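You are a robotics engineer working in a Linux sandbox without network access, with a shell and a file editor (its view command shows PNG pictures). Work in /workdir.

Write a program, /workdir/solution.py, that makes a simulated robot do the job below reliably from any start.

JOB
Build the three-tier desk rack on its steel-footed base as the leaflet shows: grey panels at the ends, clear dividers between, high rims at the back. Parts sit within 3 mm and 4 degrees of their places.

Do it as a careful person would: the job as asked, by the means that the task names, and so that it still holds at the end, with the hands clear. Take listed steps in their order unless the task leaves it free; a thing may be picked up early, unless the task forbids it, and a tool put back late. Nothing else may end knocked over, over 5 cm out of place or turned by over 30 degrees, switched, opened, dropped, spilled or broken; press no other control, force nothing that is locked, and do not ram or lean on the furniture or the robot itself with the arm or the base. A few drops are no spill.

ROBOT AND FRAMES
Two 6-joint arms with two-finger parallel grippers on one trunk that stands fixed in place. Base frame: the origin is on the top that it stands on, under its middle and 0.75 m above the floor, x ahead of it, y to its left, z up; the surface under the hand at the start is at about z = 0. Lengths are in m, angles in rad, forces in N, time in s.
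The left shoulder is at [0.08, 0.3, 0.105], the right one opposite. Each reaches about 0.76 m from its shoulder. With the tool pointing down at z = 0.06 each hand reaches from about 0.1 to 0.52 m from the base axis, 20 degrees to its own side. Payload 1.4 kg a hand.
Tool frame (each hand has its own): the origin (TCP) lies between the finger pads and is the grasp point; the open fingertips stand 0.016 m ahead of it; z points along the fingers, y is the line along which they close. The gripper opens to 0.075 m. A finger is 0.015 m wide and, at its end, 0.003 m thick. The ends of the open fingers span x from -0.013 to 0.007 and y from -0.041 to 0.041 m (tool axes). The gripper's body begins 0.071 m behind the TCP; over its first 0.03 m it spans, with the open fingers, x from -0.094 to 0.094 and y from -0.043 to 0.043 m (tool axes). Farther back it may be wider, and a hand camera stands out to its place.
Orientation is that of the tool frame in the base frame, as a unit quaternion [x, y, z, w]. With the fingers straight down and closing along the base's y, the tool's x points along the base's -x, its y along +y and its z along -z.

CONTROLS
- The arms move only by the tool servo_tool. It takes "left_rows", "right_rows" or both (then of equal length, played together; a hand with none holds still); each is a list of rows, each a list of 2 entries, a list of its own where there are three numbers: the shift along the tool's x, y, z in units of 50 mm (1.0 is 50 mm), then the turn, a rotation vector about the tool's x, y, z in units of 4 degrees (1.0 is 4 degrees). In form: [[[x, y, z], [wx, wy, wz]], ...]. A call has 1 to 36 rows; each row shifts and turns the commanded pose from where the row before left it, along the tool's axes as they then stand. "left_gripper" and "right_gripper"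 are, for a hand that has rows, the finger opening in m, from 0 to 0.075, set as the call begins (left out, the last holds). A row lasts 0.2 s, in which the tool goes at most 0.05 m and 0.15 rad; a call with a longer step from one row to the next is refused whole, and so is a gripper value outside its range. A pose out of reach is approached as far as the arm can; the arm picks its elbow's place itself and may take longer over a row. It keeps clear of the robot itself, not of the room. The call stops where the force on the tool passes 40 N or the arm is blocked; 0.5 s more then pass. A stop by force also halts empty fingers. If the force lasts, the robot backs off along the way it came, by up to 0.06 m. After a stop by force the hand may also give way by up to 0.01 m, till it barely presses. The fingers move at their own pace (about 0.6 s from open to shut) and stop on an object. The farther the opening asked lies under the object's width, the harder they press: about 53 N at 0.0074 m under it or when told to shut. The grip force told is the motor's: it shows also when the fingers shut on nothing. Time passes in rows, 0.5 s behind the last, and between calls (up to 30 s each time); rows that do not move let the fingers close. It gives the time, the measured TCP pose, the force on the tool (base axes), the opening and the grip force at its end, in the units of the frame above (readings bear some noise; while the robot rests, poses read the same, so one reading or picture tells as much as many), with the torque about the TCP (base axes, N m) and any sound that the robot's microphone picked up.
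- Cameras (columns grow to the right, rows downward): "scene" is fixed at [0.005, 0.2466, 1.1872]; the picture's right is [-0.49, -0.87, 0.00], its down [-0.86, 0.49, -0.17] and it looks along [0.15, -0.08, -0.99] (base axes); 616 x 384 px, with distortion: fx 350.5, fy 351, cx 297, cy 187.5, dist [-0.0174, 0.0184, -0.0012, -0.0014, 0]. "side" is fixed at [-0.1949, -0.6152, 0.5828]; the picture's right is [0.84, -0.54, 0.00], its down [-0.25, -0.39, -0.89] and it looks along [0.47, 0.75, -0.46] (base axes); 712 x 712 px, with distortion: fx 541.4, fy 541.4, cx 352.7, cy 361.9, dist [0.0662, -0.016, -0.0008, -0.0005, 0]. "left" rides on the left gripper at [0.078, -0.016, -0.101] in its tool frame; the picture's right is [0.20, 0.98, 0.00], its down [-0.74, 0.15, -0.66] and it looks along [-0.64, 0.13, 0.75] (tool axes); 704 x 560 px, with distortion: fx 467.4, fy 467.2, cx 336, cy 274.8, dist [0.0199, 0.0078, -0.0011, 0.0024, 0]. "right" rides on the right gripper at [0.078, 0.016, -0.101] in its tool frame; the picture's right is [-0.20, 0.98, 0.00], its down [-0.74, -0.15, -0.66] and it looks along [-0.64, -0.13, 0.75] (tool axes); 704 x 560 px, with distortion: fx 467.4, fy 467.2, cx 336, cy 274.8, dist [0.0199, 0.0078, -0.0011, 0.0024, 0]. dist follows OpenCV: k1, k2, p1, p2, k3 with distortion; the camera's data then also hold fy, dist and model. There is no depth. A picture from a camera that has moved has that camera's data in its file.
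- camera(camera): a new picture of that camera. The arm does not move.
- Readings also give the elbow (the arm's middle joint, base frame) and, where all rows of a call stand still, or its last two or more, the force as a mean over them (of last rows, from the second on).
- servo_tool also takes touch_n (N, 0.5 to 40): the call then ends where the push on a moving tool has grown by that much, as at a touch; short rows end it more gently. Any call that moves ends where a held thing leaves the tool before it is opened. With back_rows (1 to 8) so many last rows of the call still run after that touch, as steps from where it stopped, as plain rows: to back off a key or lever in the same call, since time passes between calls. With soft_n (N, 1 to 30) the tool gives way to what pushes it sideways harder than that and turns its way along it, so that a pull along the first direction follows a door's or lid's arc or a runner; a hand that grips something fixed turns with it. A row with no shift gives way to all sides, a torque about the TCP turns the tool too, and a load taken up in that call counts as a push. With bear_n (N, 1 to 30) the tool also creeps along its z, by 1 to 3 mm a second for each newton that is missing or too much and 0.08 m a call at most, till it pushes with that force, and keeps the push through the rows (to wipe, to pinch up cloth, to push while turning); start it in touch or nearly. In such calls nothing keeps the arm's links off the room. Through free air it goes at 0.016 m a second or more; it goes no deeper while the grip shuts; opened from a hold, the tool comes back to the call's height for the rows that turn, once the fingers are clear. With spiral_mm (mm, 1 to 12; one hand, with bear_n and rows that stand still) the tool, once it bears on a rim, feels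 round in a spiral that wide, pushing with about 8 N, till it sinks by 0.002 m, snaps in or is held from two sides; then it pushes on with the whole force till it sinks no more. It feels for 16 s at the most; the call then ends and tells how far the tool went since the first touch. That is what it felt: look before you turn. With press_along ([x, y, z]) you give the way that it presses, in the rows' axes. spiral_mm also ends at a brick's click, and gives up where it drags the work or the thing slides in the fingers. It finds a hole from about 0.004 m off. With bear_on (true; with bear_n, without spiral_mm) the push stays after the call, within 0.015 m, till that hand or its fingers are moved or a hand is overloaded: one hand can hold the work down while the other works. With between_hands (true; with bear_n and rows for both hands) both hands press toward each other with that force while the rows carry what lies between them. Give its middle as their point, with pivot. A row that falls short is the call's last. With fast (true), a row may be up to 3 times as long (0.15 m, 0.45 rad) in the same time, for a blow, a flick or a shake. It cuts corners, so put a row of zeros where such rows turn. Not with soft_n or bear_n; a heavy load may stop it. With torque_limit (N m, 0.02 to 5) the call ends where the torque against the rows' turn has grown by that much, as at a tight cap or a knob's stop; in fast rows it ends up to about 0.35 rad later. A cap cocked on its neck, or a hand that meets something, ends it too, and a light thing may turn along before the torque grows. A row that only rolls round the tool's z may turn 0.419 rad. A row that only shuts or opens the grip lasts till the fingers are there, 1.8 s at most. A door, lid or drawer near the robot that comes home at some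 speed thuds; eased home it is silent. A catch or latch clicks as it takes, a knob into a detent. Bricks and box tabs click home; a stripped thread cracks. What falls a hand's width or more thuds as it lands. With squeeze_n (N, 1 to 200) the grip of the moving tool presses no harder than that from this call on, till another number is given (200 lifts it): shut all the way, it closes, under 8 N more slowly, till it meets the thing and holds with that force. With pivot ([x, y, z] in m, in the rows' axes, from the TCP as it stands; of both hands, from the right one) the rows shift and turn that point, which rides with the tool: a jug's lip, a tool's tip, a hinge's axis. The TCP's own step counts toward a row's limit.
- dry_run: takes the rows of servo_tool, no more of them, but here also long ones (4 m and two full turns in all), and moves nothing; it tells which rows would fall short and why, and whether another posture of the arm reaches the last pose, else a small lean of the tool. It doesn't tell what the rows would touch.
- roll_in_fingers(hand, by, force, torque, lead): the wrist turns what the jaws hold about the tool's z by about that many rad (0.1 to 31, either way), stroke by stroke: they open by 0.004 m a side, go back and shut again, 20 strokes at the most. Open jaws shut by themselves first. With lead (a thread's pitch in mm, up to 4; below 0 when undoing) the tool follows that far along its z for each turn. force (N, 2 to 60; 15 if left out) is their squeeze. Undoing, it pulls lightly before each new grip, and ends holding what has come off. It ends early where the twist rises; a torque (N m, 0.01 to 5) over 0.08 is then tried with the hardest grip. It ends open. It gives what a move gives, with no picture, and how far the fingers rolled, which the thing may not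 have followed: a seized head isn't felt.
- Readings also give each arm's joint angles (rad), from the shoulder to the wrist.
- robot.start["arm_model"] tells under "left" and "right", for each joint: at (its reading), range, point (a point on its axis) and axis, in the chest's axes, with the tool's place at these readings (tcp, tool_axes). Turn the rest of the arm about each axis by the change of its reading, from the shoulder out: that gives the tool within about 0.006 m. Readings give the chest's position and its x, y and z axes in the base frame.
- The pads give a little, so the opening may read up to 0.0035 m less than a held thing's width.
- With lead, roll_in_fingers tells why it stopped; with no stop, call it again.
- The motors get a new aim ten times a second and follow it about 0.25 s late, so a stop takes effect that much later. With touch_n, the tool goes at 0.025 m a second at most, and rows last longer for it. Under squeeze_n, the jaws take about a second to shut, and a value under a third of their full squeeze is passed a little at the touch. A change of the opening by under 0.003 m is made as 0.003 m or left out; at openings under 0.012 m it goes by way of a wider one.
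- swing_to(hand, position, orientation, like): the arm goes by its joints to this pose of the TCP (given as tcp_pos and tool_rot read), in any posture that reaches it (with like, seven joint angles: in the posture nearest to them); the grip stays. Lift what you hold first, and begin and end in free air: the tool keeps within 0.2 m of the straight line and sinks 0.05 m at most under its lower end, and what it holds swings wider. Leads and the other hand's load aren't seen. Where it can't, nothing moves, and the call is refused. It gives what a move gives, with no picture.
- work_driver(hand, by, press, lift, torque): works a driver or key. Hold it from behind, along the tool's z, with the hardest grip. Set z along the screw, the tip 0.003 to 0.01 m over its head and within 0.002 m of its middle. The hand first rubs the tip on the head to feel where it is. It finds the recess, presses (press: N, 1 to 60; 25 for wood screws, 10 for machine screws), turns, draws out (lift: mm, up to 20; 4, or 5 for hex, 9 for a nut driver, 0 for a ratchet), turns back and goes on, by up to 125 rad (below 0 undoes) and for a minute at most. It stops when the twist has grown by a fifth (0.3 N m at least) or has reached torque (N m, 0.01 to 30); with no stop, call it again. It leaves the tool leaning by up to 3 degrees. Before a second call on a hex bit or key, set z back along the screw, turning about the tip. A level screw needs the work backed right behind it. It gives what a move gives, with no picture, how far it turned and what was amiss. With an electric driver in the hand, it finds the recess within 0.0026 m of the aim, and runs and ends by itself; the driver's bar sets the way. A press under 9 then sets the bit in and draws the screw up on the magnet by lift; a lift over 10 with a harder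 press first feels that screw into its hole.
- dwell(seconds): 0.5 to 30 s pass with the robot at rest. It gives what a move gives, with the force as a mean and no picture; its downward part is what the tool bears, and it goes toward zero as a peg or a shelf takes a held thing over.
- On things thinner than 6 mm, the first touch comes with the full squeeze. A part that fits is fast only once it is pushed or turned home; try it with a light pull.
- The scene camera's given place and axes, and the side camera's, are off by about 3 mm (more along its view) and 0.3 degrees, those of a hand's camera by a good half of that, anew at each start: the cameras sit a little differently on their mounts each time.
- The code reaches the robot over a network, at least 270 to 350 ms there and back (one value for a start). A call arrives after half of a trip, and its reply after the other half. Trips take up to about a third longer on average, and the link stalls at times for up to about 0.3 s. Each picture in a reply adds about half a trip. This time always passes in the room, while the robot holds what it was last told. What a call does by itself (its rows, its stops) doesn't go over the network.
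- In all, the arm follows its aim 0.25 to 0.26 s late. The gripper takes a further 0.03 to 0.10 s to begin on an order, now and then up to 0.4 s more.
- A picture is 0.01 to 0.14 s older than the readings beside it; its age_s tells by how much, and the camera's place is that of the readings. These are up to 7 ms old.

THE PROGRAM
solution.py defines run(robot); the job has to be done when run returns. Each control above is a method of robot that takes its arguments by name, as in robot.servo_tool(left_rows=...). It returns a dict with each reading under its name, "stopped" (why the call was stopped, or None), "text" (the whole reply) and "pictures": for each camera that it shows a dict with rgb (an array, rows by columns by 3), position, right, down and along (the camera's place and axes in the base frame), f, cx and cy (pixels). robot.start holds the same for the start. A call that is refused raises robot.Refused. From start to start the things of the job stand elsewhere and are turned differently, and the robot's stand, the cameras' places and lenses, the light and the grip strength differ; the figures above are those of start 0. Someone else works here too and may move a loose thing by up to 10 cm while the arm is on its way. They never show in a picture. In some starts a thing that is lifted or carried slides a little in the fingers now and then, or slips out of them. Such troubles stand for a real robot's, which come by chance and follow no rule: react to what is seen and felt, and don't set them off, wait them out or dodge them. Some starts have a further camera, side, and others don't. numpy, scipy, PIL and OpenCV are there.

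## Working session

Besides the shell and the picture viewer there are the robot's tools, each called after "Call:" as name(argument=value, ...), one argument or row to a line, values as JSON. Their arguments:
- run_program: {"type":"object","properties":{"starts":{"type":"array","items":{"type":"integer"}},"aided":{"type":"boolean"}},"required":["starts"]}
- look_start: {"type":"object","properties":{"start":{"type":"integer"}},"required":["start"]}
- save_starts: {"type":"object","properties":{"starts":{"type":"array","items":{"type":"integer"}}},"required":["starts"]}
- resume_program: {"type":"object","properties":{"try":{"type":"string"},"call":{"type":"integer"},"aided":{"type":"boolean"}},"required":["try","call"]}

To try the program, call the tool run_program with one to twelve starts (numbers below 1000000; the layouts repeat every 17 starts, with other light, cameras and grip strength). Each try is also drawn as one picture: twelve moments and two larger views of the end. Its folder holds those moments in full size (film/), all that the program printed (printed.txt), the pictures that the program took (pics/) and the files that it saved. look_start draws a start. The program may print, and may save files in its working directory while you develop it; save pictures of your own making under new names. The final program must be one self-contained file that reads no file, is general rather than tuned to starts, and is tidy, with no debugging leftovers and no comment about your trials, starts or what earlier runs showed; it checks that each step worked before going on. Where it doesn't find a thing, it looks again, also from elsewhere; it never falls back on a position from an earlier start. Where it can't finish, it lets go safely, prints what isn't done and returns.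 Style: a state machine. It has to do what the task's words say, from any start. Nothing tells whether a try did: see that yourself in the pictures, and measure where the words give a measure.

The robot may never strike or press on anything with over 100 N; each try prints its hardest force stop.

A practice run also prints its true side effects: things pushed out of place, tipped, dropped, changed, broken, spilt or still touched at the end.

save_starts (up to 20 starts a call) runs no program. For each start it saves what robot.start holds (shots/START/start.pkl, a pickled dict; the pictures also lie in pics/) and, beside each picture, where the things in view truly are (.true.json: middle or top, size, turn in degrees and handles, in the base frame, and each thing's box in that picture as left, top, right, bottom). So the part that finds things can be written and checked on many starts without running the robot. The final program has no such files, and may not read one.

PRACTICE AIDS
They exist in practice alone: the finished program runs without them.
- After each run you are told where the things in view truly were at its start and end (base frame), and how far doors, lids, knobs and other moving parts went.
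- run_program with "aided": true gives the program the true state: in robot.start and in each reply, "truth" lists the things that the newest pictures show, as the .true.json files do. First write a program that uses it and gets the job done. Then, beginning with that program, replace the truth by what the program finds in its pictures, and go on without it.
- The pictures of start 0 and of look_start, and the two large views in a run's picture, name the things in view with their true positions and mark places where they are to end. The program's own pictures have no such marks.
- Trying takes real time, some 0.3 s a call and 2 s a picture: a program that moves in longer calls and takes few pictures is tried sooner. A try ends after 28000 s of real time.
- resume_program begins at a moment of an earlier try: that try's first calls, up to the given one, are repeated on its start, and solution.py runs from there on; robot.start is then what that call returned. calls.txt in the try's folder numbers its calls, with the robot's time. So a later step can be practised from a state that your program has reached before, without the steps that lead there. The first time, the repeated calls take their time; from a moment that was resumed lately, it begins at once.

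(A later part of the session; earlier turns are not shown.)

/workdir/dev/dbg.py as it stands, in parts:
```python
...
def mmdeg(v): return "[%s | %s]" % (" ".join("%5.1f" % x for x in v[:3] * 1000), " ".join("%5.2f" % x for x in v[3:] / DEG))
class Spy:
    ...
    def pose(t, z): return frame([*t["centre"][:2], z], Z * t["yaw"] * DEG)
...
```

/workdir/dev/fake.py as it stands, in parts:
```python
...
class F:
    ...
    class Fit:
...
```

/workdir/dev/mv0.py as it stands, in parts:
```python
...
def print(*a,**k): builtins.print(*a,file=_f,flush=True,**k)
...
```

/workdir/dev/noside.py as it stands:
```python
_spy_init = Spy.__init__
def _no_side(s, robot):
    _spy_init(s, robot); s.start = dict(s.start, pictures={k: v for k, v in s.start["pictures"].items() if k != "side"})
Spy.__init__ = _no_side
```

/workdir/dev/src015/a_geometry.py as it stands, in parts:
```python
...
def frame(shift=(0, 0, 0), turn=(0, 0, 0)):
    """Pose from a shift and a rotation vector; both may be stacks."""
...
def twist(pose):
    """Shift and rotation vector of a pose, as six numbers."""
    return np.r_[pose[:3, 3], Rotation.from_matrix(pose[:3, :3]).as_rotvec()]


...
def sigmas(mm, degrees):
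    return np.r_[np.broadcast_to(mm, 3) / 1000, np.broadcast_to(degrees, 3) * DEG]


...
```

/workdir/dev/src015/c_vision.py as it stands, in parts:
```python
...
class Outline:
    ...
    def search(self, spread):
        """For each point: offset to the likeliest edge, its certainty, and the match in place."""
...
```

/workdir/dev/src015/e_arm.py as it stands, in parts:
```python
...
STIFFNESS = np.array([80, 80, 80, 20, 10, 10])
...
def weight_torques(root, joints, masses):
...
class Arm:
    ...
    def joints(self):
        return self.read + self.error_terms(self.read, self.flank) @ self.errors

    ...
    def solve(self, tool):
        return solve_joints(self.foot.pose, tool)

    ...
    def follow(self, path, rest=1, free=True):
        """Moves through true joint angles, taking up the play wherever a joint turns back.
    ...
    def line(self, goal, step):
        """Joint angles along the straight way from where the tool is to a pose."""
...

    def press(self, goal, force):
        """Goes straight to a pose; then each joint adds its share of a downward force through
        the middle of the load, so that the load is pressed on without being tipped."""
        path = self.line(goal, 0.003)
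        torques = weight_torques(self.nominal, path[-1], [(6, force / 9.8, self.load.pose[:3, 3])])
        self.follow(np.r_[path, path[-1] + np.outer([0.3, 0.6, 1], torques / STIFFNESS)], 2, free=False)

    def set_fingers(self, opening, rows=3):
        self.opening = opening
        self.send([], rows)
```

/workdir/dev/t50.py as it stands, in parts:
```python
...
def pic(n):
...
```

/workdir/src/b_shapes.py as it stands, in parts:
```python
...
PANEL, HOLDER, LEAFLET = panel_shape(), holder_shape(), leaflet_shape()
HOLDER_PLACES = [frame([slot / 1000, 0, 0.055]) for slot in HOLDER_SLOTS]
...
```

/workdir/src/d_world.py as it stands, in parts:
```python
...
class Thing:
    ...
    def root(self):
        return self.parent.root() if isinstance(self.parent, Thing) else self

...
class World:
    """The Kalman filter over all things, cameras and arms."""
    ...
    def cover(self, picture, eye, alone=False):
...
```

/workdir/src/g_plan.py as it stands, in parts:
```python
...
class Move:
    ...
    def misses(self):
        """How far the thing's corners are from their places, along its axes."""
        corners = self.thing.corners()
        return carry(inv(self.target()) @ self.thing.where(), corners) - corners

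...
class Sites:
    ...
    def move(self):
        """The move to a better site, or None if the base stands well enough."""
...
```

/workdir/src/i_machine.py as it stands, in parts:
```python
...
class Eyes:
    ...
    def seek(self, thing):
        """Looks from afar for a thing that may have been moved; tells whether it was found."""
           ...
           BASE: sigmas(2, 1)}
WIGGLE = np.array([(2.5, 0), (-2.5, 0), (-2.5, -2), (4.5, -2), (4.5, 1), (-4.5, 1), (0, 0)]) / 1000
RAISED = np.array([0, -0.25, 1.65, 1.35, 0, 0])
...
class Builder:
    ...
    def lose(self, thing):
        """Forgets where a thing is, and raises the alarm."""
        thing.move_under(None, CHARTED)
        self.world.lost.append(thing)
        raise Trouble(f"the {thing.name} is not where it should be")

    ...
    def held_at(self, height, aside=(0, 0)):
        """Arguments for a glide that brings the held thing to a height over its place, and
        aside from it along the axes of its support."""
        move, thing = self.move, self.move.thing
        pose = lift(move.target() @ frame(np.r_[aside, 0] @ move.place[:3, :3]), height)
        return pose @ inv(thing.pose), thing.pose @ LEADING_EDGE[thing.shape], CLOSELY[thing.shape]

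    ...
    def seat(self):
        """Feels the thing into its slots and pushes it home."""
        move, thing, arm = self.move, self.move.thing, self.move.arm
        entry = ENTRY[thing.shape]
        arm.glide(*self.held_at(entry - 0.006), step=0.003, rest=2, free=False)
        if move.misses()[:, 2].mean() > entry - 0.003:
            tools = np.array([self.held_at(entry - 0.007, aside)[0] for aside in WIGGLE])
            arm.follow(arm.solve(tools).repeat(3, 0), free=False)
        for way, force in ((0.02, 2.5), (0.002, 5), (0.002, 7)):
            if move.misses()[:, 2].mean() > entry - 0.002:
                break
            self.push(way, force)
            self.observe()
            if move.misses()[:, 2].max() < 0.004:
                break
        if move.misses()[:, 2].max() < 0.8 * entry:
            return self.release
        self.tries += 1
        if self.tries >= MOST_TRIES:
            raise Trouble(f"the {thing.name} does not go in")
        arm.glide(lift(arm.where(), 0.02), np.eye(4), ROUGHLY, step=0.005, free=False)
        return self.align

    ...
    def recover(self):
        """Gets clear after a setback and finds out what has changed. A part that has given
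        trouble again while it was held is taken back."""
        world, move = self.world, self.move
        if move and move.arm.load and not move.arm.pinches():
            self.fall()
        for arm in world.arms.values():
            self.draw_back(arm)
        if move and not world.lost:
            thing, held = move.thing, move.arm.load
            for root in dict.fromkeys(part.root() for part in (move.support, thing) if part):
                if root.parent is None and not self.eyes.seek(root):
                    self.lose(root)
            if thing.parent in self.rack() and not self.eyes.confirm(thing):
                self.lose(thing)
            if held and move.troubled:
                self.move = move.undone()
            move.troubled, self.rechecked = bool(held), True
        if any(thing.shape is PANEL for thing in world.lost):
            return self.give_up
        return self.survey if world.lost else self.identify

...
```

```bash
cd /workdir; cat > dev/seatstat.py <<'EOF'
import sys,re,numpy as np
rows=[]
word=sys.argv[1]
for f in sys.argv[2:]:
    L=[l.rstrip() for l in open(f) if " fit " not in l]
    mv="";last=None
    for i,l in enumerate(L):
        if l.startswith("####"): mv=l
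        if "-> off" in l: last=l
        if l.startswith("== seat") and any(w in mv.split(" by ")[0] for w in word.split(",")):
            j=i+1
            while not L[j].startswith(("==","!!")): j+=1
            body=[x for x in L[i+1:j] if " miss " in x]
            ok=L[j].startswith("== release")
            wig=any(" n21 " in x for x in body)
            t=re.search(r"true \(\[(.*?)\]",last); e=re.search(r"off \[(.*?)\|",last)
            if not t or not body: continue
            t=[float(x) for x in t.group(1).split(",")]; e=[float(x) for x in e.group(1).split()]
            h=float(re.search(r"\] (-?\d+) on",mv).group(1))*np.pi/180
            m=np.array([float(x) for x in re.search(r"miss \[(.*?)\|",body[0]).group(1).split()])
            R=np.array([[np.cos(h),np.sin(h)],[-np.sin(h),np.cos(h)]])
            rows.append((f.split("/")[1],ok,wig,t,e,(R@m[:2]).round(1),m[2],mv))
print(len(rows),"seats; direct",sum(r[1] and not r[2] for r in rows),"by wiggle",sum(r[1] and r[2] for r in rows),"failed",sum(not r[1] for r in rows))
for r in rows:
    if r[2] or not r[1]: print(r[0],"ok " if r[1] else "BAD","true",r[3][:2],"est",r[4][:2],"miss",r[5],r[6],r[7][10:40],r[7].split(" to ")[1])
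D=np.array([r[3][:2]+r[4][:2]+list(r[5]) for r in rows if r[1] and not r[2]])
print("direct: mean",D.mean(0).round(2),"sd",D.std(0).round(2))
EOF
python dev/seatstat.py panel,divider runs/01[3-6]*/log.txt; python dev/seatstat.py shelf runs/01[3-6]*/log.txt
```

```text
173 seats; direct 130 by wiggle 29 failed 14
014_start2 BAD true [1.4, 0.2] est [1.5, 0.7] miss [ 0.1 -0.5] 3.3 grey panel by right lean 50 gr [0.206 0.309 0.069] 156 on base
014_start2 ok  true [1.3, 0.1] est [1.2, -1.7] miss [ 0.3 -1.5] 4.0 grey panel by right lean 50 gr [0.206 0.309 0.069] 156 on base
014_start2 ok  true [0.0, -0.6] est [0.2, 0.2] miss [-1.   0.1] 3.9 grey panel by right lean 60 gr [0.433 0.207 0.171] 155 on shelf
014_start2 ok  true [0.9, 0.1] est [0.5, 1.2] miss [-0.2 -0.6] 4.5 clear divider by right lean 60 [0.353 0.244 0.171] 155 on shelf
014_start52 ok  true [-0.7, 1.2] est [-0.0, 1.5] miss [-0.6  5.9] 17.6 grey panel by right lean 10 gr [ 0.333 -0.025  0.069] -35 on base
014_start54 BAD true [0.7, 1.8] est [0.9, 1.1] miss [-0.8 -0.8] 1.6 grey panel by right lean 60 gr [0.22  0.261 0.069] 140 on base
014_start54 BAD true [1.2, 1.9] est [1.8, 0.7] miss [ 0.4 -1.1] 1.6 grey panel by right lean 60 gr [0.22  0.261 0.069] 140 on base
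014_start54 BAD true [-0.2, 0.9] est [0.1, -0.2] miss [ 0.2 -3.6] 3.8 grey panel by right lean 30 gr [0.409 0.102 0.069] 139 on base
014_start54 ok  true [-0.3, -0.5] est [-0.2, -0.3] miss [0.1 0.6] 4.7 grey panel by right lean 30 gr [0.409 0.102 0.069] 139 on base
014_start54 ok  true [-0.6, 0.5] est [-0.2, 1.2] miss [0.6 0.2] 4.0 clear divider by right lean 40 [0.343 0.16  0.069] 139 on base
014_start54 ok  true [-1.2, -1.5] est [-0.2, -0.4] miss [-1.2 -0.6] 4.0 grey panel by right lean 60 gr [0.222 0.267 0.171] 138 on shelf
014_start56 ok  true [-0.8, 1.1] est [-0.3, 0.4] miss [ 0.9 -0. ] 3.2 clear divider by right lean 20 [0.262 0.012 0.069] -49 on base
014_start59 ok  true [1.1, -0.4] est [1.1, 1.1] miss [ 0.8 -0.4] 3.1 grey panel by left lean 40 gri [0.431 0.118 0.069] -176 on base
014_start59 ok  true [-0.9, 0.7] est [-1.0, 0.1] miss [0.9 0. ] 3.1 grey panel by left lean 60 gri [0.432 0.118 0.17 ] -176 on shelf
014_start59 ok  true [0.1, -0.5] est [-0.2, -2.6] miss [-1.7 -1.4] 4.4 clear divider by right lean 40 [0.272 0.106 0.17 ] 4 on shelf
014_start61 ok  true [-1.5, -1.4] est [-0.7, 0.6] miss [-0.3  1.3] 3.8 grey panel by right lean 20 gr [ 0.302 -0.211  0.069] 136 on base
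014_start65 ok  true [-1.1, 1.3] est [-0.6, 0.8] miss [-0.5 -0.4] 3.3 clear divider by right lean 30 [ 0.45  -0.132  0.069] -17 on base
014_start65 BAD true [0.9, 0.7] est [1.1, 0.6] miss [ 0.4 -0.6] 6.5 grey panel by right lean 60 gr [ 0.535 -0.157  0.171] -17 on shelf
014_start84 ok  true [-0.1, -0.4] est [-0.3, 0.6] miss [-0.7  0.7] 3.0 clear divider by left lean 20  [0.385 0.436 0.069] 57 on base
014_start84 ok  true [-1.2, 1.3] est [-0.0, -0.3] miss [-0.4  0.8] 3.5 grey panel by left lean 60 gri [0.434 0.509 0.17 ] 57 on shelf
015_start100 ok  true [-0.0, 0.4] est [-0.4, 0.3] miss [ 0.  -0.3] 3.0 grey panel by left lean 20 gri [0.202 0.105 0.069] -111 on base
015_start54 BAD true [0.7, 0.2] est [0.6, 0.4] miss [0. 0.] 1.5 grey panel by right lean 60 gr [0.195 0.246 0.069] 147 on base
015_start54 ok  true [-1.0, -2.1] est [-0.6, -0.8] miss [ 0.1 -0.1] 4.4 clear divider by right lean 30 [0.328 0.158 0.069] 146 on base
015_start65 ok  true [-0.4, 0.3] est [0.1, -0.3] miss [-0.1 -0.1] 3.4 grey panel by right lean 20 gr [ 0.296 -0.091  0.069] 163 on base
015_start96 ok  true [-0.2, 1.8] est [0.4, 0.4] miss [3.2 0.5] 4.1 grey panel by right lean 60 gr [0.188 0.254 0.069] 146 on base
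015_start96 BAD true [1.5, -0.5] est [-0.5, -0.6] miss [1.3 0.5] 2.7 clear divider by right lean 60 [0.321 0.165 0.171] 146 on shelf
015_start96 ok  true [-1.0, -2.1] est [0.2, -1.4] miss [ 1.2 -1.7] 5.3 clear divider by right lean 60 [0.321 0.165 0.171] 146 on shelf
015_start96 ok  true [1.2, 1.5] est [1.4, 0.4] miss [ 0.7 -1.2] 3.2 grey panel by right lean 60 gr [0.188 0.254 0.171] 146 on shelf
015_start97 BAD true [-2.1, -0.5] est [0.2, -1.0] miss [-0.  -1.6] 8.8 clear divider by right lean 20 [ 0.31  -0.016  0.069] 146 on base
016_start103 BAD true [-0.2, -1.3] est [0.4, -1.8] miss [-0.7 -1.6] 4.8 clear divider by right lean 10 [0.214 0.027 0.069] -18 on base
016_start103 BAD true [0.8, -1.0] est [1.0, -1.2] miss [-0.2 -3.5] 6.0 clear divider by right lean 10 [0.214 0.027 0.069] -18 on base
016_start103 BAD true [0.8, -1.0] est [0.2, -1.6] miss [-0.4 -2.6] 5.2 clear divider by right lean 10 [0.214 0.027 0.069] -18 on base
016_start103 BAD true [1.7, -0.1] est [1.8, -1.1] miss [ 0.  -2.4] 4.9 clear divider by right lean 10 [0.214 0.027 0.069] -18 on base
016_start103 BAD true [0.8, -1.0] est [0.4, -1.0] miss [ 0.1 -1.7] 5.7 clear divider by right lean 10 [0.214 0.027 0.069] -18 on base
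016_start103 BAD true [1.1, -1.9] est [0.9, -1.6] miss [-0.2 -0.6] 5.4 clear divider by right lean 10 [0.214 0.027 0.069] -18 on base
016_start106 ok  true [-2.2, 1.9] est [-0.2, -0.6] miss [-2.6 -3.9] 3.7 grey panel by right lean 20 gr [ 0.359 -0.041  0.069] -22 on base
016_start110 ok  true [0.6, 0.0] est [0.6, -0.1] miss [-0.3  0.1] 3.8 grey panel by left lean 30 gri [0.405 0.112 0.068] -0 on base
016_start111 ok  true [1.0, -0.1] est [0.0, 0.5] miss [ 2.3 -0.8] 5.8 grey panel by right lean 10 gr [0.147 0.037 0.069] -26 on base
016_start111 ok  true [-1.4, -0.5] est [-1.3, 0.2] miss [0.  0.4] 2.9 clear divider by right lean 30 [ 0.227 -0.002  0.17 ] -26 on shelf
016_start116 ok  true [0.4, -1.0] est [0.1, 0.7] miss [-0.5  0.2] 3.2 grey panel by right lean 60 gr [0.327 0.101 0.171] -54 on shelf
016_start117 ok  true [0.9, -0.6] est [1.2, -0.6] miss [0.5 1. ] 3.1 grey panel by right lean 60 gr [0.358 0.079 0.17 ] -8 on shelf
016_start134 ok  true [0.7, 0.1] est [-0.0, 0.4] miss [-0.1 -0.8] 4.6 grey panel by right lean 20 gr [0.1   0.112 0.069] -6 on base
016_start134 ok  true [-0.0, 0.2] est [0.3, 0.3] miss [-0.9 -0.8] 3.8 clear divider by right lean 60 [0.188 0.103 0.171] -6 on shelf
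direct: mean [-0.03  0.11 -0.05  0.12 -0.03  0.05] sd [0.97 0.98 0.85 0.88 0.52 0.6 ]
73 seats; direct 49 by wiggle 4 failed 20
014_start61 BAD true [-0.0, -4.2] est [1.2, -1.0] miss [-0.5  2.1] 2.9 shelf by left lean 42 grip [0. [ 0.212 -0.125  0.212] -44 on shelf
014_start61 BAD true [0.7, -0.7] est [0.8, 0.7] miss [ 0.4 -0. ] 5.1 shelf by left lean 42 grip [0. [ 0.212 -0.125  0.212] -44 on shelf
014_start61 BAD true [0.7, -0.7] est [1.0, 0.2] miss [-0.9 -0.3] 6.2 shelf by left lean 42 grip [0. [ 0.212 -0.125  0.212] -44 on shelf
014_start61 BAD true [0.7, 0.7] est [0.9, 0.8] miss [0.7 0.1] 4.3 shelf by left lean 42 grip [0. [ 0.212 -0.125  0.212] -44 on shelf
014_start61 BAD true [0.7, -6.4] est [1.0, -1.3] miss [ 0.3 -0.6] 9.0 shelf by left lean 42 grip [0. [ 0.212 -0.125  0.212] -44 on shelf
014_start61 BAD true [0.7, -3.5] est [0.8, 0.3] miss [ 0.2 -0.4] 7.3 shelf by left lean 42 grip [0. [ 0.212 -0.125  0.212] -44 on shelf
014_start61 BAD true [-0.0, -4.2] est [0.5, -1.0] miss [0.5 0.2] 7.8 shelf by left lean 42 grip [0. [ 0.212 -0.125  0.212] -44 on shelf
014_start61 BAD true [1.4, -2.8] est [1.3, 0.5] miss [ 0.2 -0.9] 7.3 shelf by left lean 42 grip [0. [ 0.212 -0.125  0.212] -44 on shelf
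014_start61 BAD true [0.7, -3.5] est [0.7, -0.5] miss [1.1 0.7] 2.6 shelf by left lean 42 grip [0. [ 0.212 -0.126  0.212] -45 on shelf
014_start61 BAD true [0.7, -0.7] est [0.4, 0.3] miss [-0.8  0.7] 3.0 shelf by left lean 42 grip [0. [ 0.212 -0.126  0.212] -45 on shelf
014_start61 ok  true [1.4, -0.0] est [1.2, -0.1] miss [ 0.3 -0.8] 5.2 shelf by left lean 42 grip [0. [ 0.212 -0.126  0.212] -45 on shelf
014_start65 BAD true [-1.0, -0.3] est [0.2, 0.7] miss [-0.1  0.5] 0.3 shelf by right lean 42 grip [0 [ 0.416 -0.121  0.212] 163 on shelf
014_start65 BAD true [-0.0, -0.0] est [1.2, -0.2] miss [0.5 0.6] 0.5 shelf by right lean 42 grip [0 [ 0.416 -0.121  0.212] 163 on shelf
014_start65 BAD true [-0.3, 1.0] est [0.1, 0.5] miss [0.8 0.5] -0.5 shelf by right lean 42 grip [0 [ 0.416 -0.121  0.212] 163 on shelf
014_start65 BAD true [-0.0, -0.0] est [1.0, -1.0] miss [0.9 0.5] 2.0 shelf by right lean 42 grip [0 [ 0.416 -0.121  0.212] 163 on shelf
014_start65 BAD true [-0.0, -0.0] est [0.2, 1.2] miss [-0.7  1.2] 4.6 shelf by right lean 42 grip [0 [ 0.416 -0.121  0.212] 163 on shelf
014_start65 BAD true [-0.3, 1.0] est [0.1, 0.8] miss [0.7 0.4] 0.0 shelf by right lean 42 grip [0 [ 0.416 -0.121  0.212] 163 on shelf
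014_start65 BAD true [-0.0, -0.0] est [0.2, 0.1] miss [ 0.1 -0.1] 0.1 shelf by right lean 42 grip [0 [ 0.416 -0.121  0.212] 163 on shelf
014_start65 BAD true [0.3, -1.0] est [1.1, -0.8] miss [-0.2  0.3] 0.6 shelf by right lean 42 grip [0 [ 0.416 -0.121  0.212] 163 on shelf
014_start65 BAD true [-0.0, -0.0] est [-0.2, -0.3] miss [-0.3 -0.3] 2.2 shelf by right lean 42 grip [0 [ 0.415 -0.122  0.213] 163 on shelf
014_start65 ok  true [-1.5, 1.6] est [-0.6, 0.0] miss [-0.   0.1] 3.9 shelf by right lean 42 grip [0 [ 0.415 -0.122  0.213] 163 on shelf
014_start7 BAD true [0.3, -1.0] est [-0.2, -0.5] miss [1.3 0.2] 2.1 shelf by left lean 20 grip [0. [0.308 0.242 0.11 ] -18 on base
015_start61 ok  true [0.6, -3.5] est [1.2, -0.9] miss [-0.3 -0.1] 5.2 shelf by left lean 42 grip [0. [ 0.208 -0.131  0.212] -44 on shelf
016_start112 ok  true [-0.8, -0.6] est [-0.7, 0.1] miss [ 0.6 -0.1] 5.0 shelf by left lean 42 grip [0. [ 0.222 -0.1    0.212] -34 on shelf
direct: mean [ 0.11 -0.06  0.13 -0.06 -0.1   0.04] sd [0.88 1.25 0.62 0.68 0.64 0.56]
```

```bash
cd /workdir; cat dev/replay.py; ls dev | tr '\n' ' '; grep -n "TROUBLE\|####" runs/016_start116/log.txt | tail -22 | cut -c1-170
```

```text
# feeds a recorded try back to the current solution.py
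import pickle,sys,os,json,glob
os.chdir('/workdir/dev')
exec(open('/workdir/solution.py').read())
class Replay:
    Refused=type('Refused',(Exception,),{})
    def __init__(s,d):
        d=os.path.abspath(d);s.start,s.rec=pickle.load(open(d+'/rec.pkl','rb'));s.i=0
        s.files=[f for f in sorted(glob.glob(d+'/pics/*.png')) if '/000_' not in f];s.k=0
    def __getattr__(s,name):
        def call(**k):
            if s.i>=len(s.rec): raise SystemExit('recording over')
            n,kk,r=s.rec[s.i];s.i+=1
            assert n==name,(s.i,n,name)
            r=dict(r)
            if r.get('pictures'):
                P={}
                for c,d in r['pictures'].items():
                    rgb=cv2.imread(s.files[s.k])[:,:,::-1];s.k+=1;assert int(rgb.sum())==d['rgb'];P[c]=dict(d,rgb=rgb)
                r['pictures']=P
            return r
        return call
def alltruth(R):
    th={}
    for r in [R.start]+[x[2] for x in R.rec]:
        for t in r.get('truth') or []: th[(t['name'],tuple(t['centre']))]=t
    return list(th.values())
base0.py bl.pkl build.sh d7.pkl dbg.py dbg2.py dry_rows.pkl e1.py e2.py e3.py e4.py e5.py e6.py e7.py e8.py enh.py exp_dry.py f3.txt fake.py fit4.pkl fk.sh kin0.py lay.py lays.py lays.sh lib0.py mont.py moves.py mv0.py noside.py o0.txt o1.txt o14.txt o3.txt off.py ov reach.pkl rec.pkl replay.py seats.py seatstat.py sets.pkl slides.py sol012.py src012 src014 src015 src_v1 t1.py t10.py t11.py t12.py t13.py t14.py t15.py t16.py t17.py t18.py t19.py t2.py t20.py t21.py t22.py t23.py t24.py t25.py t26.py t27.py t28.py t29.py t3.py t30.py t31.py t32.py t33.py t34.py t35.py t36.py t37.py t38.py t39.py t4.py t40.py t41.py t42.py t43.py t44.py t45.py t46.py t47.py t48.py t49.py t5.py t50.py t6.py t7.py t8.py t9.py tmp35 tmp37 tmp39 tmp41 tmp43 tmp44 tmp45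 tmp47 tmp48 tmp50 trk0.py vis0.py 132:!! TROUBLE the shelf is not where it should be
225:#### move base by right lean 0 grip [0.    0.049 0.046] q 0.26 to [0.404 0.002 0.008] 126 on None
268:#### move grey panel by right lean 30 grip [-0.    -0.017  0.026] q 0.27 to [0.327 0.1   0.069] -54 on base
356:#### move grey panel by right lean 20 grip [-0.    -0.012  0.026] q 0.28 to [ 0.473 -0.101  0.069] -54 on base
431:#### move clear divider by right lean 20 grip [-0.    -0.012  0.026] q 0.28 to [ 0.422 -0.03   0.069] -54 on base
513:#### move shelf by left lean 10 grip [0.    0.049 0.046] q 0.26 to [0.418 0.316 0.   ] 117 on None
549:#### move shelf by left lean 30 grip [0.    0.049 0.046] q 0.28 to [ 0.4  -0.    0.11] 126 on base
624:#### move grey panel by right lean 60 grip [-0.    -0.029  0.026] q 0.26 to [0.327 0.101 0.171] -54 on shelf
711:#### move grey panel by right lean 40 grip [-0.    -0.022  0.026] q 0.28 to [ 0.473 -0.101  0.171] -54 on shelf
794:#### move clear divider by right lean 40 grip [-0.    -0.022  0.026] q 0.28 to [ 0.421 -0.029  0.171] -54 on shelf
814:!! TROUBLE the holder is not where it was
954:!! TROUBLE the holder is not where it should be
1032:!! TROUBLE the holder is not where it should be
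1112:!! TROUBLE the holder is not where it should be
1194:!! TROUBLE the holder is not where it should be
1277:!! TROUBLE the holder is not where it should be
1356:!! TROUBLE the holder is not where it should be
1439:!! TROUBLE the holder is not where it should be
1520:!! TROUBLE the holder is not where it should be
1599:!! TROUBLE the holder is not where it should be
1680:!! TROUBLE the holder is not where it should be
```

```bash
cd /workdir; sed -n 794,830p runs/016_start116/log.txt | cut -c1-190; grep "fit.*holder" runs/016_start116/log.txt | sed -n '1,200p' | awk '{print $1,$3,$5,$7,$9,$10}' | tr '\n' ';' | cut -c1-2500; cat dev/t50.py
```

```text
#### move clear divider by right lean 40 grip [-0.    -0.022  0.026] q 0.28 to [ 0.421 -0.029  0.171] -54 on shelf
== approach  #263 t920 real 2252
   #264 t929 r n17 at [ 0.2805 -0.537   0.1485] miss [  0.9  -1.2  -0.8 | -0.26 -0.24  0.30] dq [-1  3  2 -7  4  6] F [2.4, -3.7, 1.7] w 0.0283
   #265 fit right leaflet    x1 score 0.92 sup   94/  96 d [ -1.2   0.4   0.5 |  0.07 -0.02  0.16] need 30 0.8s
   #265 fit right holder     x2 score 0.56 sup   87/ 149 d [  1.1  -0.3   0.2 |  0.06 -0.14 -0.07] need 26 0.5s
   #265 fit right holder     x2 score 0.56 sup   87/ 149 d [  1.1  -0.3   0.2 |  0.05 -0.15 -0.08] need 83 wide 0.8s
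   #265 fit right clear divider x1 score 0.58 sup   72/ 119 d [  0.2  -0.0   0.0 |  0.05 -0.03 -0.03] need 28 0.2s
   -> rel [-44.9  -0.9 -52.0 | -0.00 -0.23 -0.29] doubt [0.7 1.1 0.8] true ([0.293, -0.541, 0.055], -90.0, 0, 'est', [0.301, -0.536, 0.053])
   #266 t933 r n4 at [ 0.2805 -0.5361  0.1214] miss [  1.0  -0.2   1.2 | -0.28 -0.19  0.18] dq [ 2 -2 -1 -2  1  1] F [2.1, -3.2, 0.6] w 0.0283
   #267 fit right leaflet    x1 score 0.92 sup   88/  90 d [ -1.2   0.7   0.6 |  0.06  0.09  0.08] need 28 0.9s
   #267 fit right holder     x2 score 0.50 sup  120/ 231 d [  0.5  -0.6   0.4 | -0.00 -0.19 -0.03] need 27 0.5s
   #267 fit right holder     x2 score 0.51 sup  120/ 231 d [  0.5  -0.7   0.5 |  0.01 -0.18 -0.04] need 85 wide 0.9s
   #267 fit right clear divider x1 score 0.60 sup   82/ 132 d [ -0.0  -0.0   0.0 | -0.06 -0.01  0.01] need 25 0.7s
   -> rel [-27.5  -0.5 -31.2 |  0.16 -0.41 -0.44] doubt [0.5 1.  0.7] true ([0.293, -0.541, 0.055], -90.0, 0, 'est', [0.301, -0.536, 0.053])
   #268 t937 r n6 at [ 0.2802 -0.5363  0.0787] miss [  0.7  -0.3  -0.6 | -0.27 -0.13  0.21] dq [ 1  0  4 -7  1  3] F [0.4, -0.4, 2.8] w 0.0283
   #269 fit right leaflet    x1 score 0.92 sup   72/  74 d [ -0.1   0.2   0.4 |  0.03  0.04 -0.01] need 28 1.9s
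   #269 fit right holder     x2 score 0.45 sup  157/ 344 d [  0.1  -0.1  -0.1 |  0.06 -0.11  0.03] need 29 1.6s
   #269 fit right holder     x2 score 0.45 sup  157/ 344 d [  0.1  -0.1  -0.1 |  0.06 -0.10  0.04] need 83 wide 2.5s
   #269 fit right clear divider x1 score 0.55 sup   89/ 155 d [ -0.1  -0.1  -0.4 | -0.02 -0.01  0.10] need 31 0.8s
   -> rel [  0.1  -0.3   1.1 |  0.09 -0.30 -0.35] doubt [0.4 1.  0.6] true ([0.293, -0.541, 0.055], -90.0, 0, 'est', [0.301, -0.536, 0.053])
!! TROUBLE the holder is not where it was
== recover  #269 t937 real 2281
   #270 t944 r n13 at [ 0.2808 -0.5356  0.1506] miss [  0.7   0.7   2.3 | -0.26 -0.04 -0.14] dq [ 4 -6 -2  0 -4 -7] F [-1.1, 0.0, -2.7] w 0.0283
   viewpoint left ['base', 'shelf'] cost 4.68 [-0.56  0.33  0.89  1.37 -0.43  1.64] 2.4s
   viewpoint right ['base', 'shelf'] cost 4.68 [-0.09  0.21  1.43  1.41  0.76  1.29] 5.3s
   #271 t952 r n12 at [ 0.4092 -0.238   0.1852] miss [  0.6   1.0   0.7 | -0.21  0.03  0.22] dq [ 5  4 -9  5 -4 -1] F [-4.0, 1.2, -2.6] w 0.0283
   #273 fit scene shelf      x1 score 0.47 sup   41/  82 d [ -0.5   1.7   0.5 | -0.03  0.03 -0.05] need 21 0.1s
   #273 fit scene leaflet    x1 score 0.68 sup   33/  43 d [ -2.2   1.7  -1.1 |  0.00 -0.02  0.02] need 21 0.0s
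   #273 fit scene holder     x2 score 0.50 sup   29/  54 d [ -0.5   0.6   0.9 | -0.00 -0.02 -0.03] need 21 0.0s
   #273 fit right shelf      x1 score 0.60 sup  129/ 218 d [  1.2  -1.2  -1.3 |  0.04 -0.22  0.04] need 28 0.7s
   #273 fit scene base       x7 score 0.41 sup   52/  99 d [-61.1 -64.5  11.0 |  0.24 -0.18  5.39] need 26 1.3s
   #273 fit right base       x7 score 0.07 sup   49/ 726 d [  0.2  -0.3   0.1 | -0.22  0.16  0.39] need 84 1.8s
   #273 fit scene base       x7 score 0.43 sup   53/  96 d [-75.3 -37.3   5.1 |  0.19 -0.19  5.35] need 26 2.5s
   #273 fit right base       x7 score 0.19 sup  283/ 854 d [-45.3 -49.1  -2.9 | -0.93  0.97 -4.39] need 73 7.1s
   #273 fit scene base       x7 score 0.34 sup   32/  90 d [ -4.4   0.7  -0.1 |  0.10  0.01  1.54] need 26 3.7s
   #273 fit right base       x7 score 0.20 sup  232/ 907 d [ -5.8   0.9   0.5 | -1.98  0.09 -0.59] need 65 6.0s
   #273 fit scene base       x7 score 0.55 sup   61/ 114 d [-19.1 -67.9  11.6 |  0.19 -0.03  1.72] need 26 1.2s
#10 scene x7 0.64 80/ 119;#10 scene x7 0.01 1/ 100;#10 scene x7 0.17 18/ 108;#10 scene x7 0.02 2/ 92;#10 scene x7 0.09 3/ 27;#10 scene x7 0.03 1/ 27;#10 scene x7 0.64 80/ 119;#10 scene x7 0.64 81/ 120;#20 right x7 0.67 348/ 485;#22 right x7 0.72 271/ 370;#22 scene x7 0.65 82/ 121;#22 scene x7 0.62 81/ 120;#22 scene x7 0.60 82/ 123;#22 scene x7 0.65 82/ 121;#22 scene x7 0.65 82/ 121;#22 scene x7 0.65 82/ 121;#28 left x7 0.74 137/ 182;#45 right x7 0.72 285/ 387;#47 right x7 0.76 322/ 420;#55 right x7 0.68 733/1065 d;#55 right x7 0.57 622/1075 d;#55 right x7 0.64 651/ 998;#55 right x7 0.68 733/1065 d;#55 right x7 0.68 733/1065 d;#55 right x7 0.68 733/1065 d;#55 right x7 0.68 733/1065 d;#66 right x7 0.86 82/ 90;#72 right x7 0.83 53/ 59;#74 right x7 0.68 309/ 451;#74 right x7 0.68 309/ 451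;#76 right x7 0.67 319/ 471;#76 right x7 0.67 320/ 471;#78 right x7 0.63 319/ 490;#78 right x7 0.63 319/ 490;#81 right x6 0.76 252/ 325;#86 left x6 0.66 29/ 39;#92 left x6 0.66 26/ 34;#102 right x6 0.66 300/ 443;#102 right x6 0.66 300/ 443;#104 right x6 0.64 309/ 482;#104 right x6 0.64 309/ 482;#106 right x6 0.62 288/ 468;#106 right x6 0.62 288/ 468;#109 right x5 0.74 232/ 305;#113 left x5 0.72 74/ 97;#119 left x5 0.72 75/ 99;#123 left x5 0.71 59/ 78;#129 right x5 0.75 400/ 529;#131 right x5 0.74 417/ 563;#131 right x5 0.74 417/ 563;#133 right x5 0.73 423/ 575;#133 right x5 0.73 423/ 575;#136 right x4 0.75 302/ 394;#176 left x4 0.71 34/ 41;#183 left x4 0.71 34/ 44;#186 left x4 0.84 91/ 104;#194 left x4 0.84 68/ 76;#198 left x4 0.84 62/ 71;#203 left x4 0.82 96/ 111;#205 right x4 0.72 177/ 236;#205 right x4 0.72 177/ 236;#207 right x4 0.63 231/ 360;#207 right x4 0.64 232/ 360;#209 right x4 0.61 322/ 524;#209 right x4 0.61 322/ 524;#212 right x3 0.69 130/ 180;#219 left x3 0.69 17/ 18;#227 left x3 0.64 11/ 14;#232 left x3 0.58 8/ 10;#238 right x3 0.50 139/ 272;#238 right x3 0.50 139/ 272;#240 right x3 0.53 179/ 336;#240 right x3 0.53 179/ 336;#242 right x3 0.55 240/ 430;#242 right x3 0.55 240/ 430;#245 right x2 0.48 78/ 157;#265 right x2 0.56 87/ 149;#265 right x2 0.56 87/ 149;#267 right x2 0.50 120/ 231;#267 right x2 0.51 120/ 231;#269 right x2 0.45 157/ 344;#269 right x2 0.45 157/ 344;#273 scene x2 0.50 29/ 54;#276 scene x2 0.32 19/ 55;#276 right x2 0.35 66/ 147;#276 scene x2 0.32 19/ 54;#276 right x2 0.27 65/ 233;#276 scene x2 0.22 14/ 53;#276 right x2 0.39 89/ 235;#276 scene x2 0.34 22/ 56;#276 right x2 0.38 65/ 175;#276 scene x2 0.41 25/ 54;#276 right x2 0.12 41/ 323;#276 sce
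from fake import *
R='/workdir/runs/016_start116/'
start,rec=pickle.load(open(R+'rec.pkl','rb'))
def pic(n):
    name,k,r=rec[n-1];c=k['camera'];d=dict(r['pictures'][c])
    for f in glob.glob(R+'pics/*_%s.png'%c):
        if abs(int(os.path.basename(f)[:3])-n)<3:
            im=cv2.imread(f)[:,:,::-1]
            if int(im.sum())==d['rgb']: d['rgb']=im;return Picture(c,d)
    for f in glob.glob(R+'pics/*_%s.png'%c):
        im=cv2.imread(f)[:,:,::-1]
        if int(im.sum())==d['rgb']: d['rgb']=im;return Picture(c,d)
def holder(w,depth=6,L=128,W=40):
    edges,boxes=block(L,W,0,25)
    for x,s in itertools.product(44*(np.arange(6)-2.5),(-1,1)):
        lip=x+s*w/2
        edges+=[edge((lip,-W,25),(lip,W,25),Z,Z,-s*X)]+[edge((lip,t*W,depth),(lip,t*W,25),t*Y,t*Y,-s*X) for t in (-1,1)]
    return Shape(edges,boxes)
w=World(Spy(F(14)));arm=w.arms['right'];arm.width=.028
for n in (276,279):
    p=pic(n);eye=p.given_pose;w.cover(p,eye,alone=True)
    guess=inv(eye)@frame([.293,-.475,0],-np.pi/2*Z)
    parts=lambda H:[(H,np.eye(4)),(PANEL,HOLDER_PLACES[4])]
    f=Fit(p,parts(holder(7)),guess,np.diag(sigmas(12,3)**2),[],w.rng);print(n,f.score,f.support)
    for a in [(5.5,),(6,),(6.5,),(7,),(7.5,),(8,),(9,),(7,6,126),(7,6,130),(7,6,128,39),(7,6,128,41)]:
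        g=Fit(p,parts(holder(*a)),f.pose,np.diag(sigmas(1,.3)**2),[],w.rng);print(a,'%.3f %.0f'%(g.score,g.support),end='; ')
    print()
```

```bash
cd /workdir; python - <<'EOF'
import re
p='src/e_arm.py'; s=open(p).read()
old=s[s.index('    def press(self, goal, force):'):s.index('    def set_fingers')]
new='''    def bearing(self, force):
        """What each joint's aim has to add for a downward force through the middle of the load:
        so the load is pressed on without being tipped or pushed aside."""
        masses = [(6, force / 9.8, self.load.pose[:3, 3])]
        return weight_torques(self.nominal, self.joints(), masses) / STIFFNESS

    def press(self, goal, force):
        """Goes straight to a pose and presses down there."""
        path = self.line(goal, 0.003)
        self.follow(np.r_[path, path[-1] + np.outer([0.3, 0.6, 1], self.bearing(force))], 2, free=False)

'''
s=s.replace(old,new); open(p,'w').write(s)
p='src/i_machine.py'; s=open(p).read()
s=s.replace('''        if move.misses()[:, 2].mean() > entry - 0.003:
            tools = np.array([self.held_at(entry - 0.007, aside)[0] for aside in WIGGLE])
            arm.follow(arm.solve(tools).repeat(3, 0), free=False)
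''','''        height = move.misses()[:, 2].mean()
        if height > entry - 0.003:
            tools = np.array([self.held_at(height - 0.002, aside)[0] for aside in WIGGLE])
            arm.follow(arm.solve(tools).repeat(3, 0) + arm.bearing(2.5), free=False)
''')
s=s.replace("(4.5, -2), (4.5, 1), (-4.5, 1), (0, 0)])","(4.5, -2), (4.5, 2), (-4.5, 2), (0, 0)])")
s=s.replace('''                if root.parent is None and not self.eyes.seek(root):
                    self.lose(root)
''','''                if root.parent is None and not self.eyes.seek(root) and root is not self.holder:
                    self.lose(root)
''')
open(p,'w').write(s)
EOF
dev/build.sh dev/dbg.py dev/dbg2.py dev/noside.py; cd dev; sed -e '/^def holder/,$d' t50.py > t51.py; cat >> t51.py <<'EOF'
w=World(Spy(F(14)));arm=w.arms['right'];arm.width=.028
for n in (245,265,267,269,276,279):
    p=pic(n);eye=p.given_pose;w.cover(p,eye,alone=True)
    guess=inv(eye)@frame([.293,-.475,0],-np.pi/2*Z)
    parts=[(HOLDER,np.eye(4)),(PANEL,HOLDER_PLACES[4])]
    f=Fit(p,parts,guess,np.diag(sigmas(12,3)**2),[],w.rng);print(n,p.name,'%.2f %.0f/%.0f'%(f.score,f.support,f.expected),mmdeg(twist(inv(guess)@f.pose)))
EOF
OMP_NUM_THREADS=1 python t51.py; head -20 fake.py
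```

```text
245 right 0.48 92/181 [  1.4  -1.5   1.9 |  0.09  1.18 -2.50]
265 right 0.56 92/154 [  3.4   0.1   3.8 | -0.07  0.85 -2.76]
267 right 0.54 159/256 [  3.9  -0.3   4.3 | -0.00  0.87 -2.79]
269 right 0.59 334/490 [  4.8  -0.5   4.0 | -0.17  1.01 -2.76]
276 right 0.63 538/768 [  6.4   0.4   5.5 |  2.18 -0.33 -3.44]
279 right 0.68 493/709 [ 12.7   2.1   7.8 |  1.63 -0.65 -3.42]
# kinematic stand-in for the robot: catches Python errors and planning failures without the simulator
import pickle,sys,os,json,glob
os.chdir('/workdir/dev')
exec(open('/workdir/solution.py').read())
class F:
    Refused=type('Refused',(Exception,),{})
    def __init__(s,n):
        s.start=pickle.load(open(f'/workdir/shots/{n}/start.pkl','rb'));th={}
        for f in glob.glob(f'/workdir/shots/{n}/pics/*.true.json'):
            for t in json.load(open(f))['things']: th[(t['name'],tuple(t['centre']))]=t
        s.start['truth']=list(th.values());s.r=dict(s.start,text='time_s');s.rows=0
        s.T={h:frame(s.start[h+'_tcp_pos'],Rotation.from_quat(s.start[h+'_tool_rot']).as_rotvec()) for h in SIDES}
        s.m={h:inv(s.T[h])@camera_pose(s.start['pictures'][h]) for h in SIDES};s.q={h:solve_joints(ROOTS[h],s.T[h]) for h in SIDES}
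    def step(s,h):
        c=solve_joints(ROOTS[h],s.T[h]);assert np.minimum(c-LOW,HIGH-c).min()>0,c
        P=PLAY+.18*abs(weight_torques(ROOTS[h],c,LINK_MASSES))/STIFFNESS;s.q[h]=np.clip(s.q[h],c-P,c+P);q=s.q[h]*READ_SIGN[h];s.r[h+'_joint angles']=[q[0],q[1],0,q[2],q[3],q[4]+np.pi/2,q[5]]
    def servo_tool(s,**k):
        for h in SIDES:
            for a,b in k.get(h+'_rows',[]):
                assert norm(a)<=1 and norm(b)*4*DEG<=.15
```

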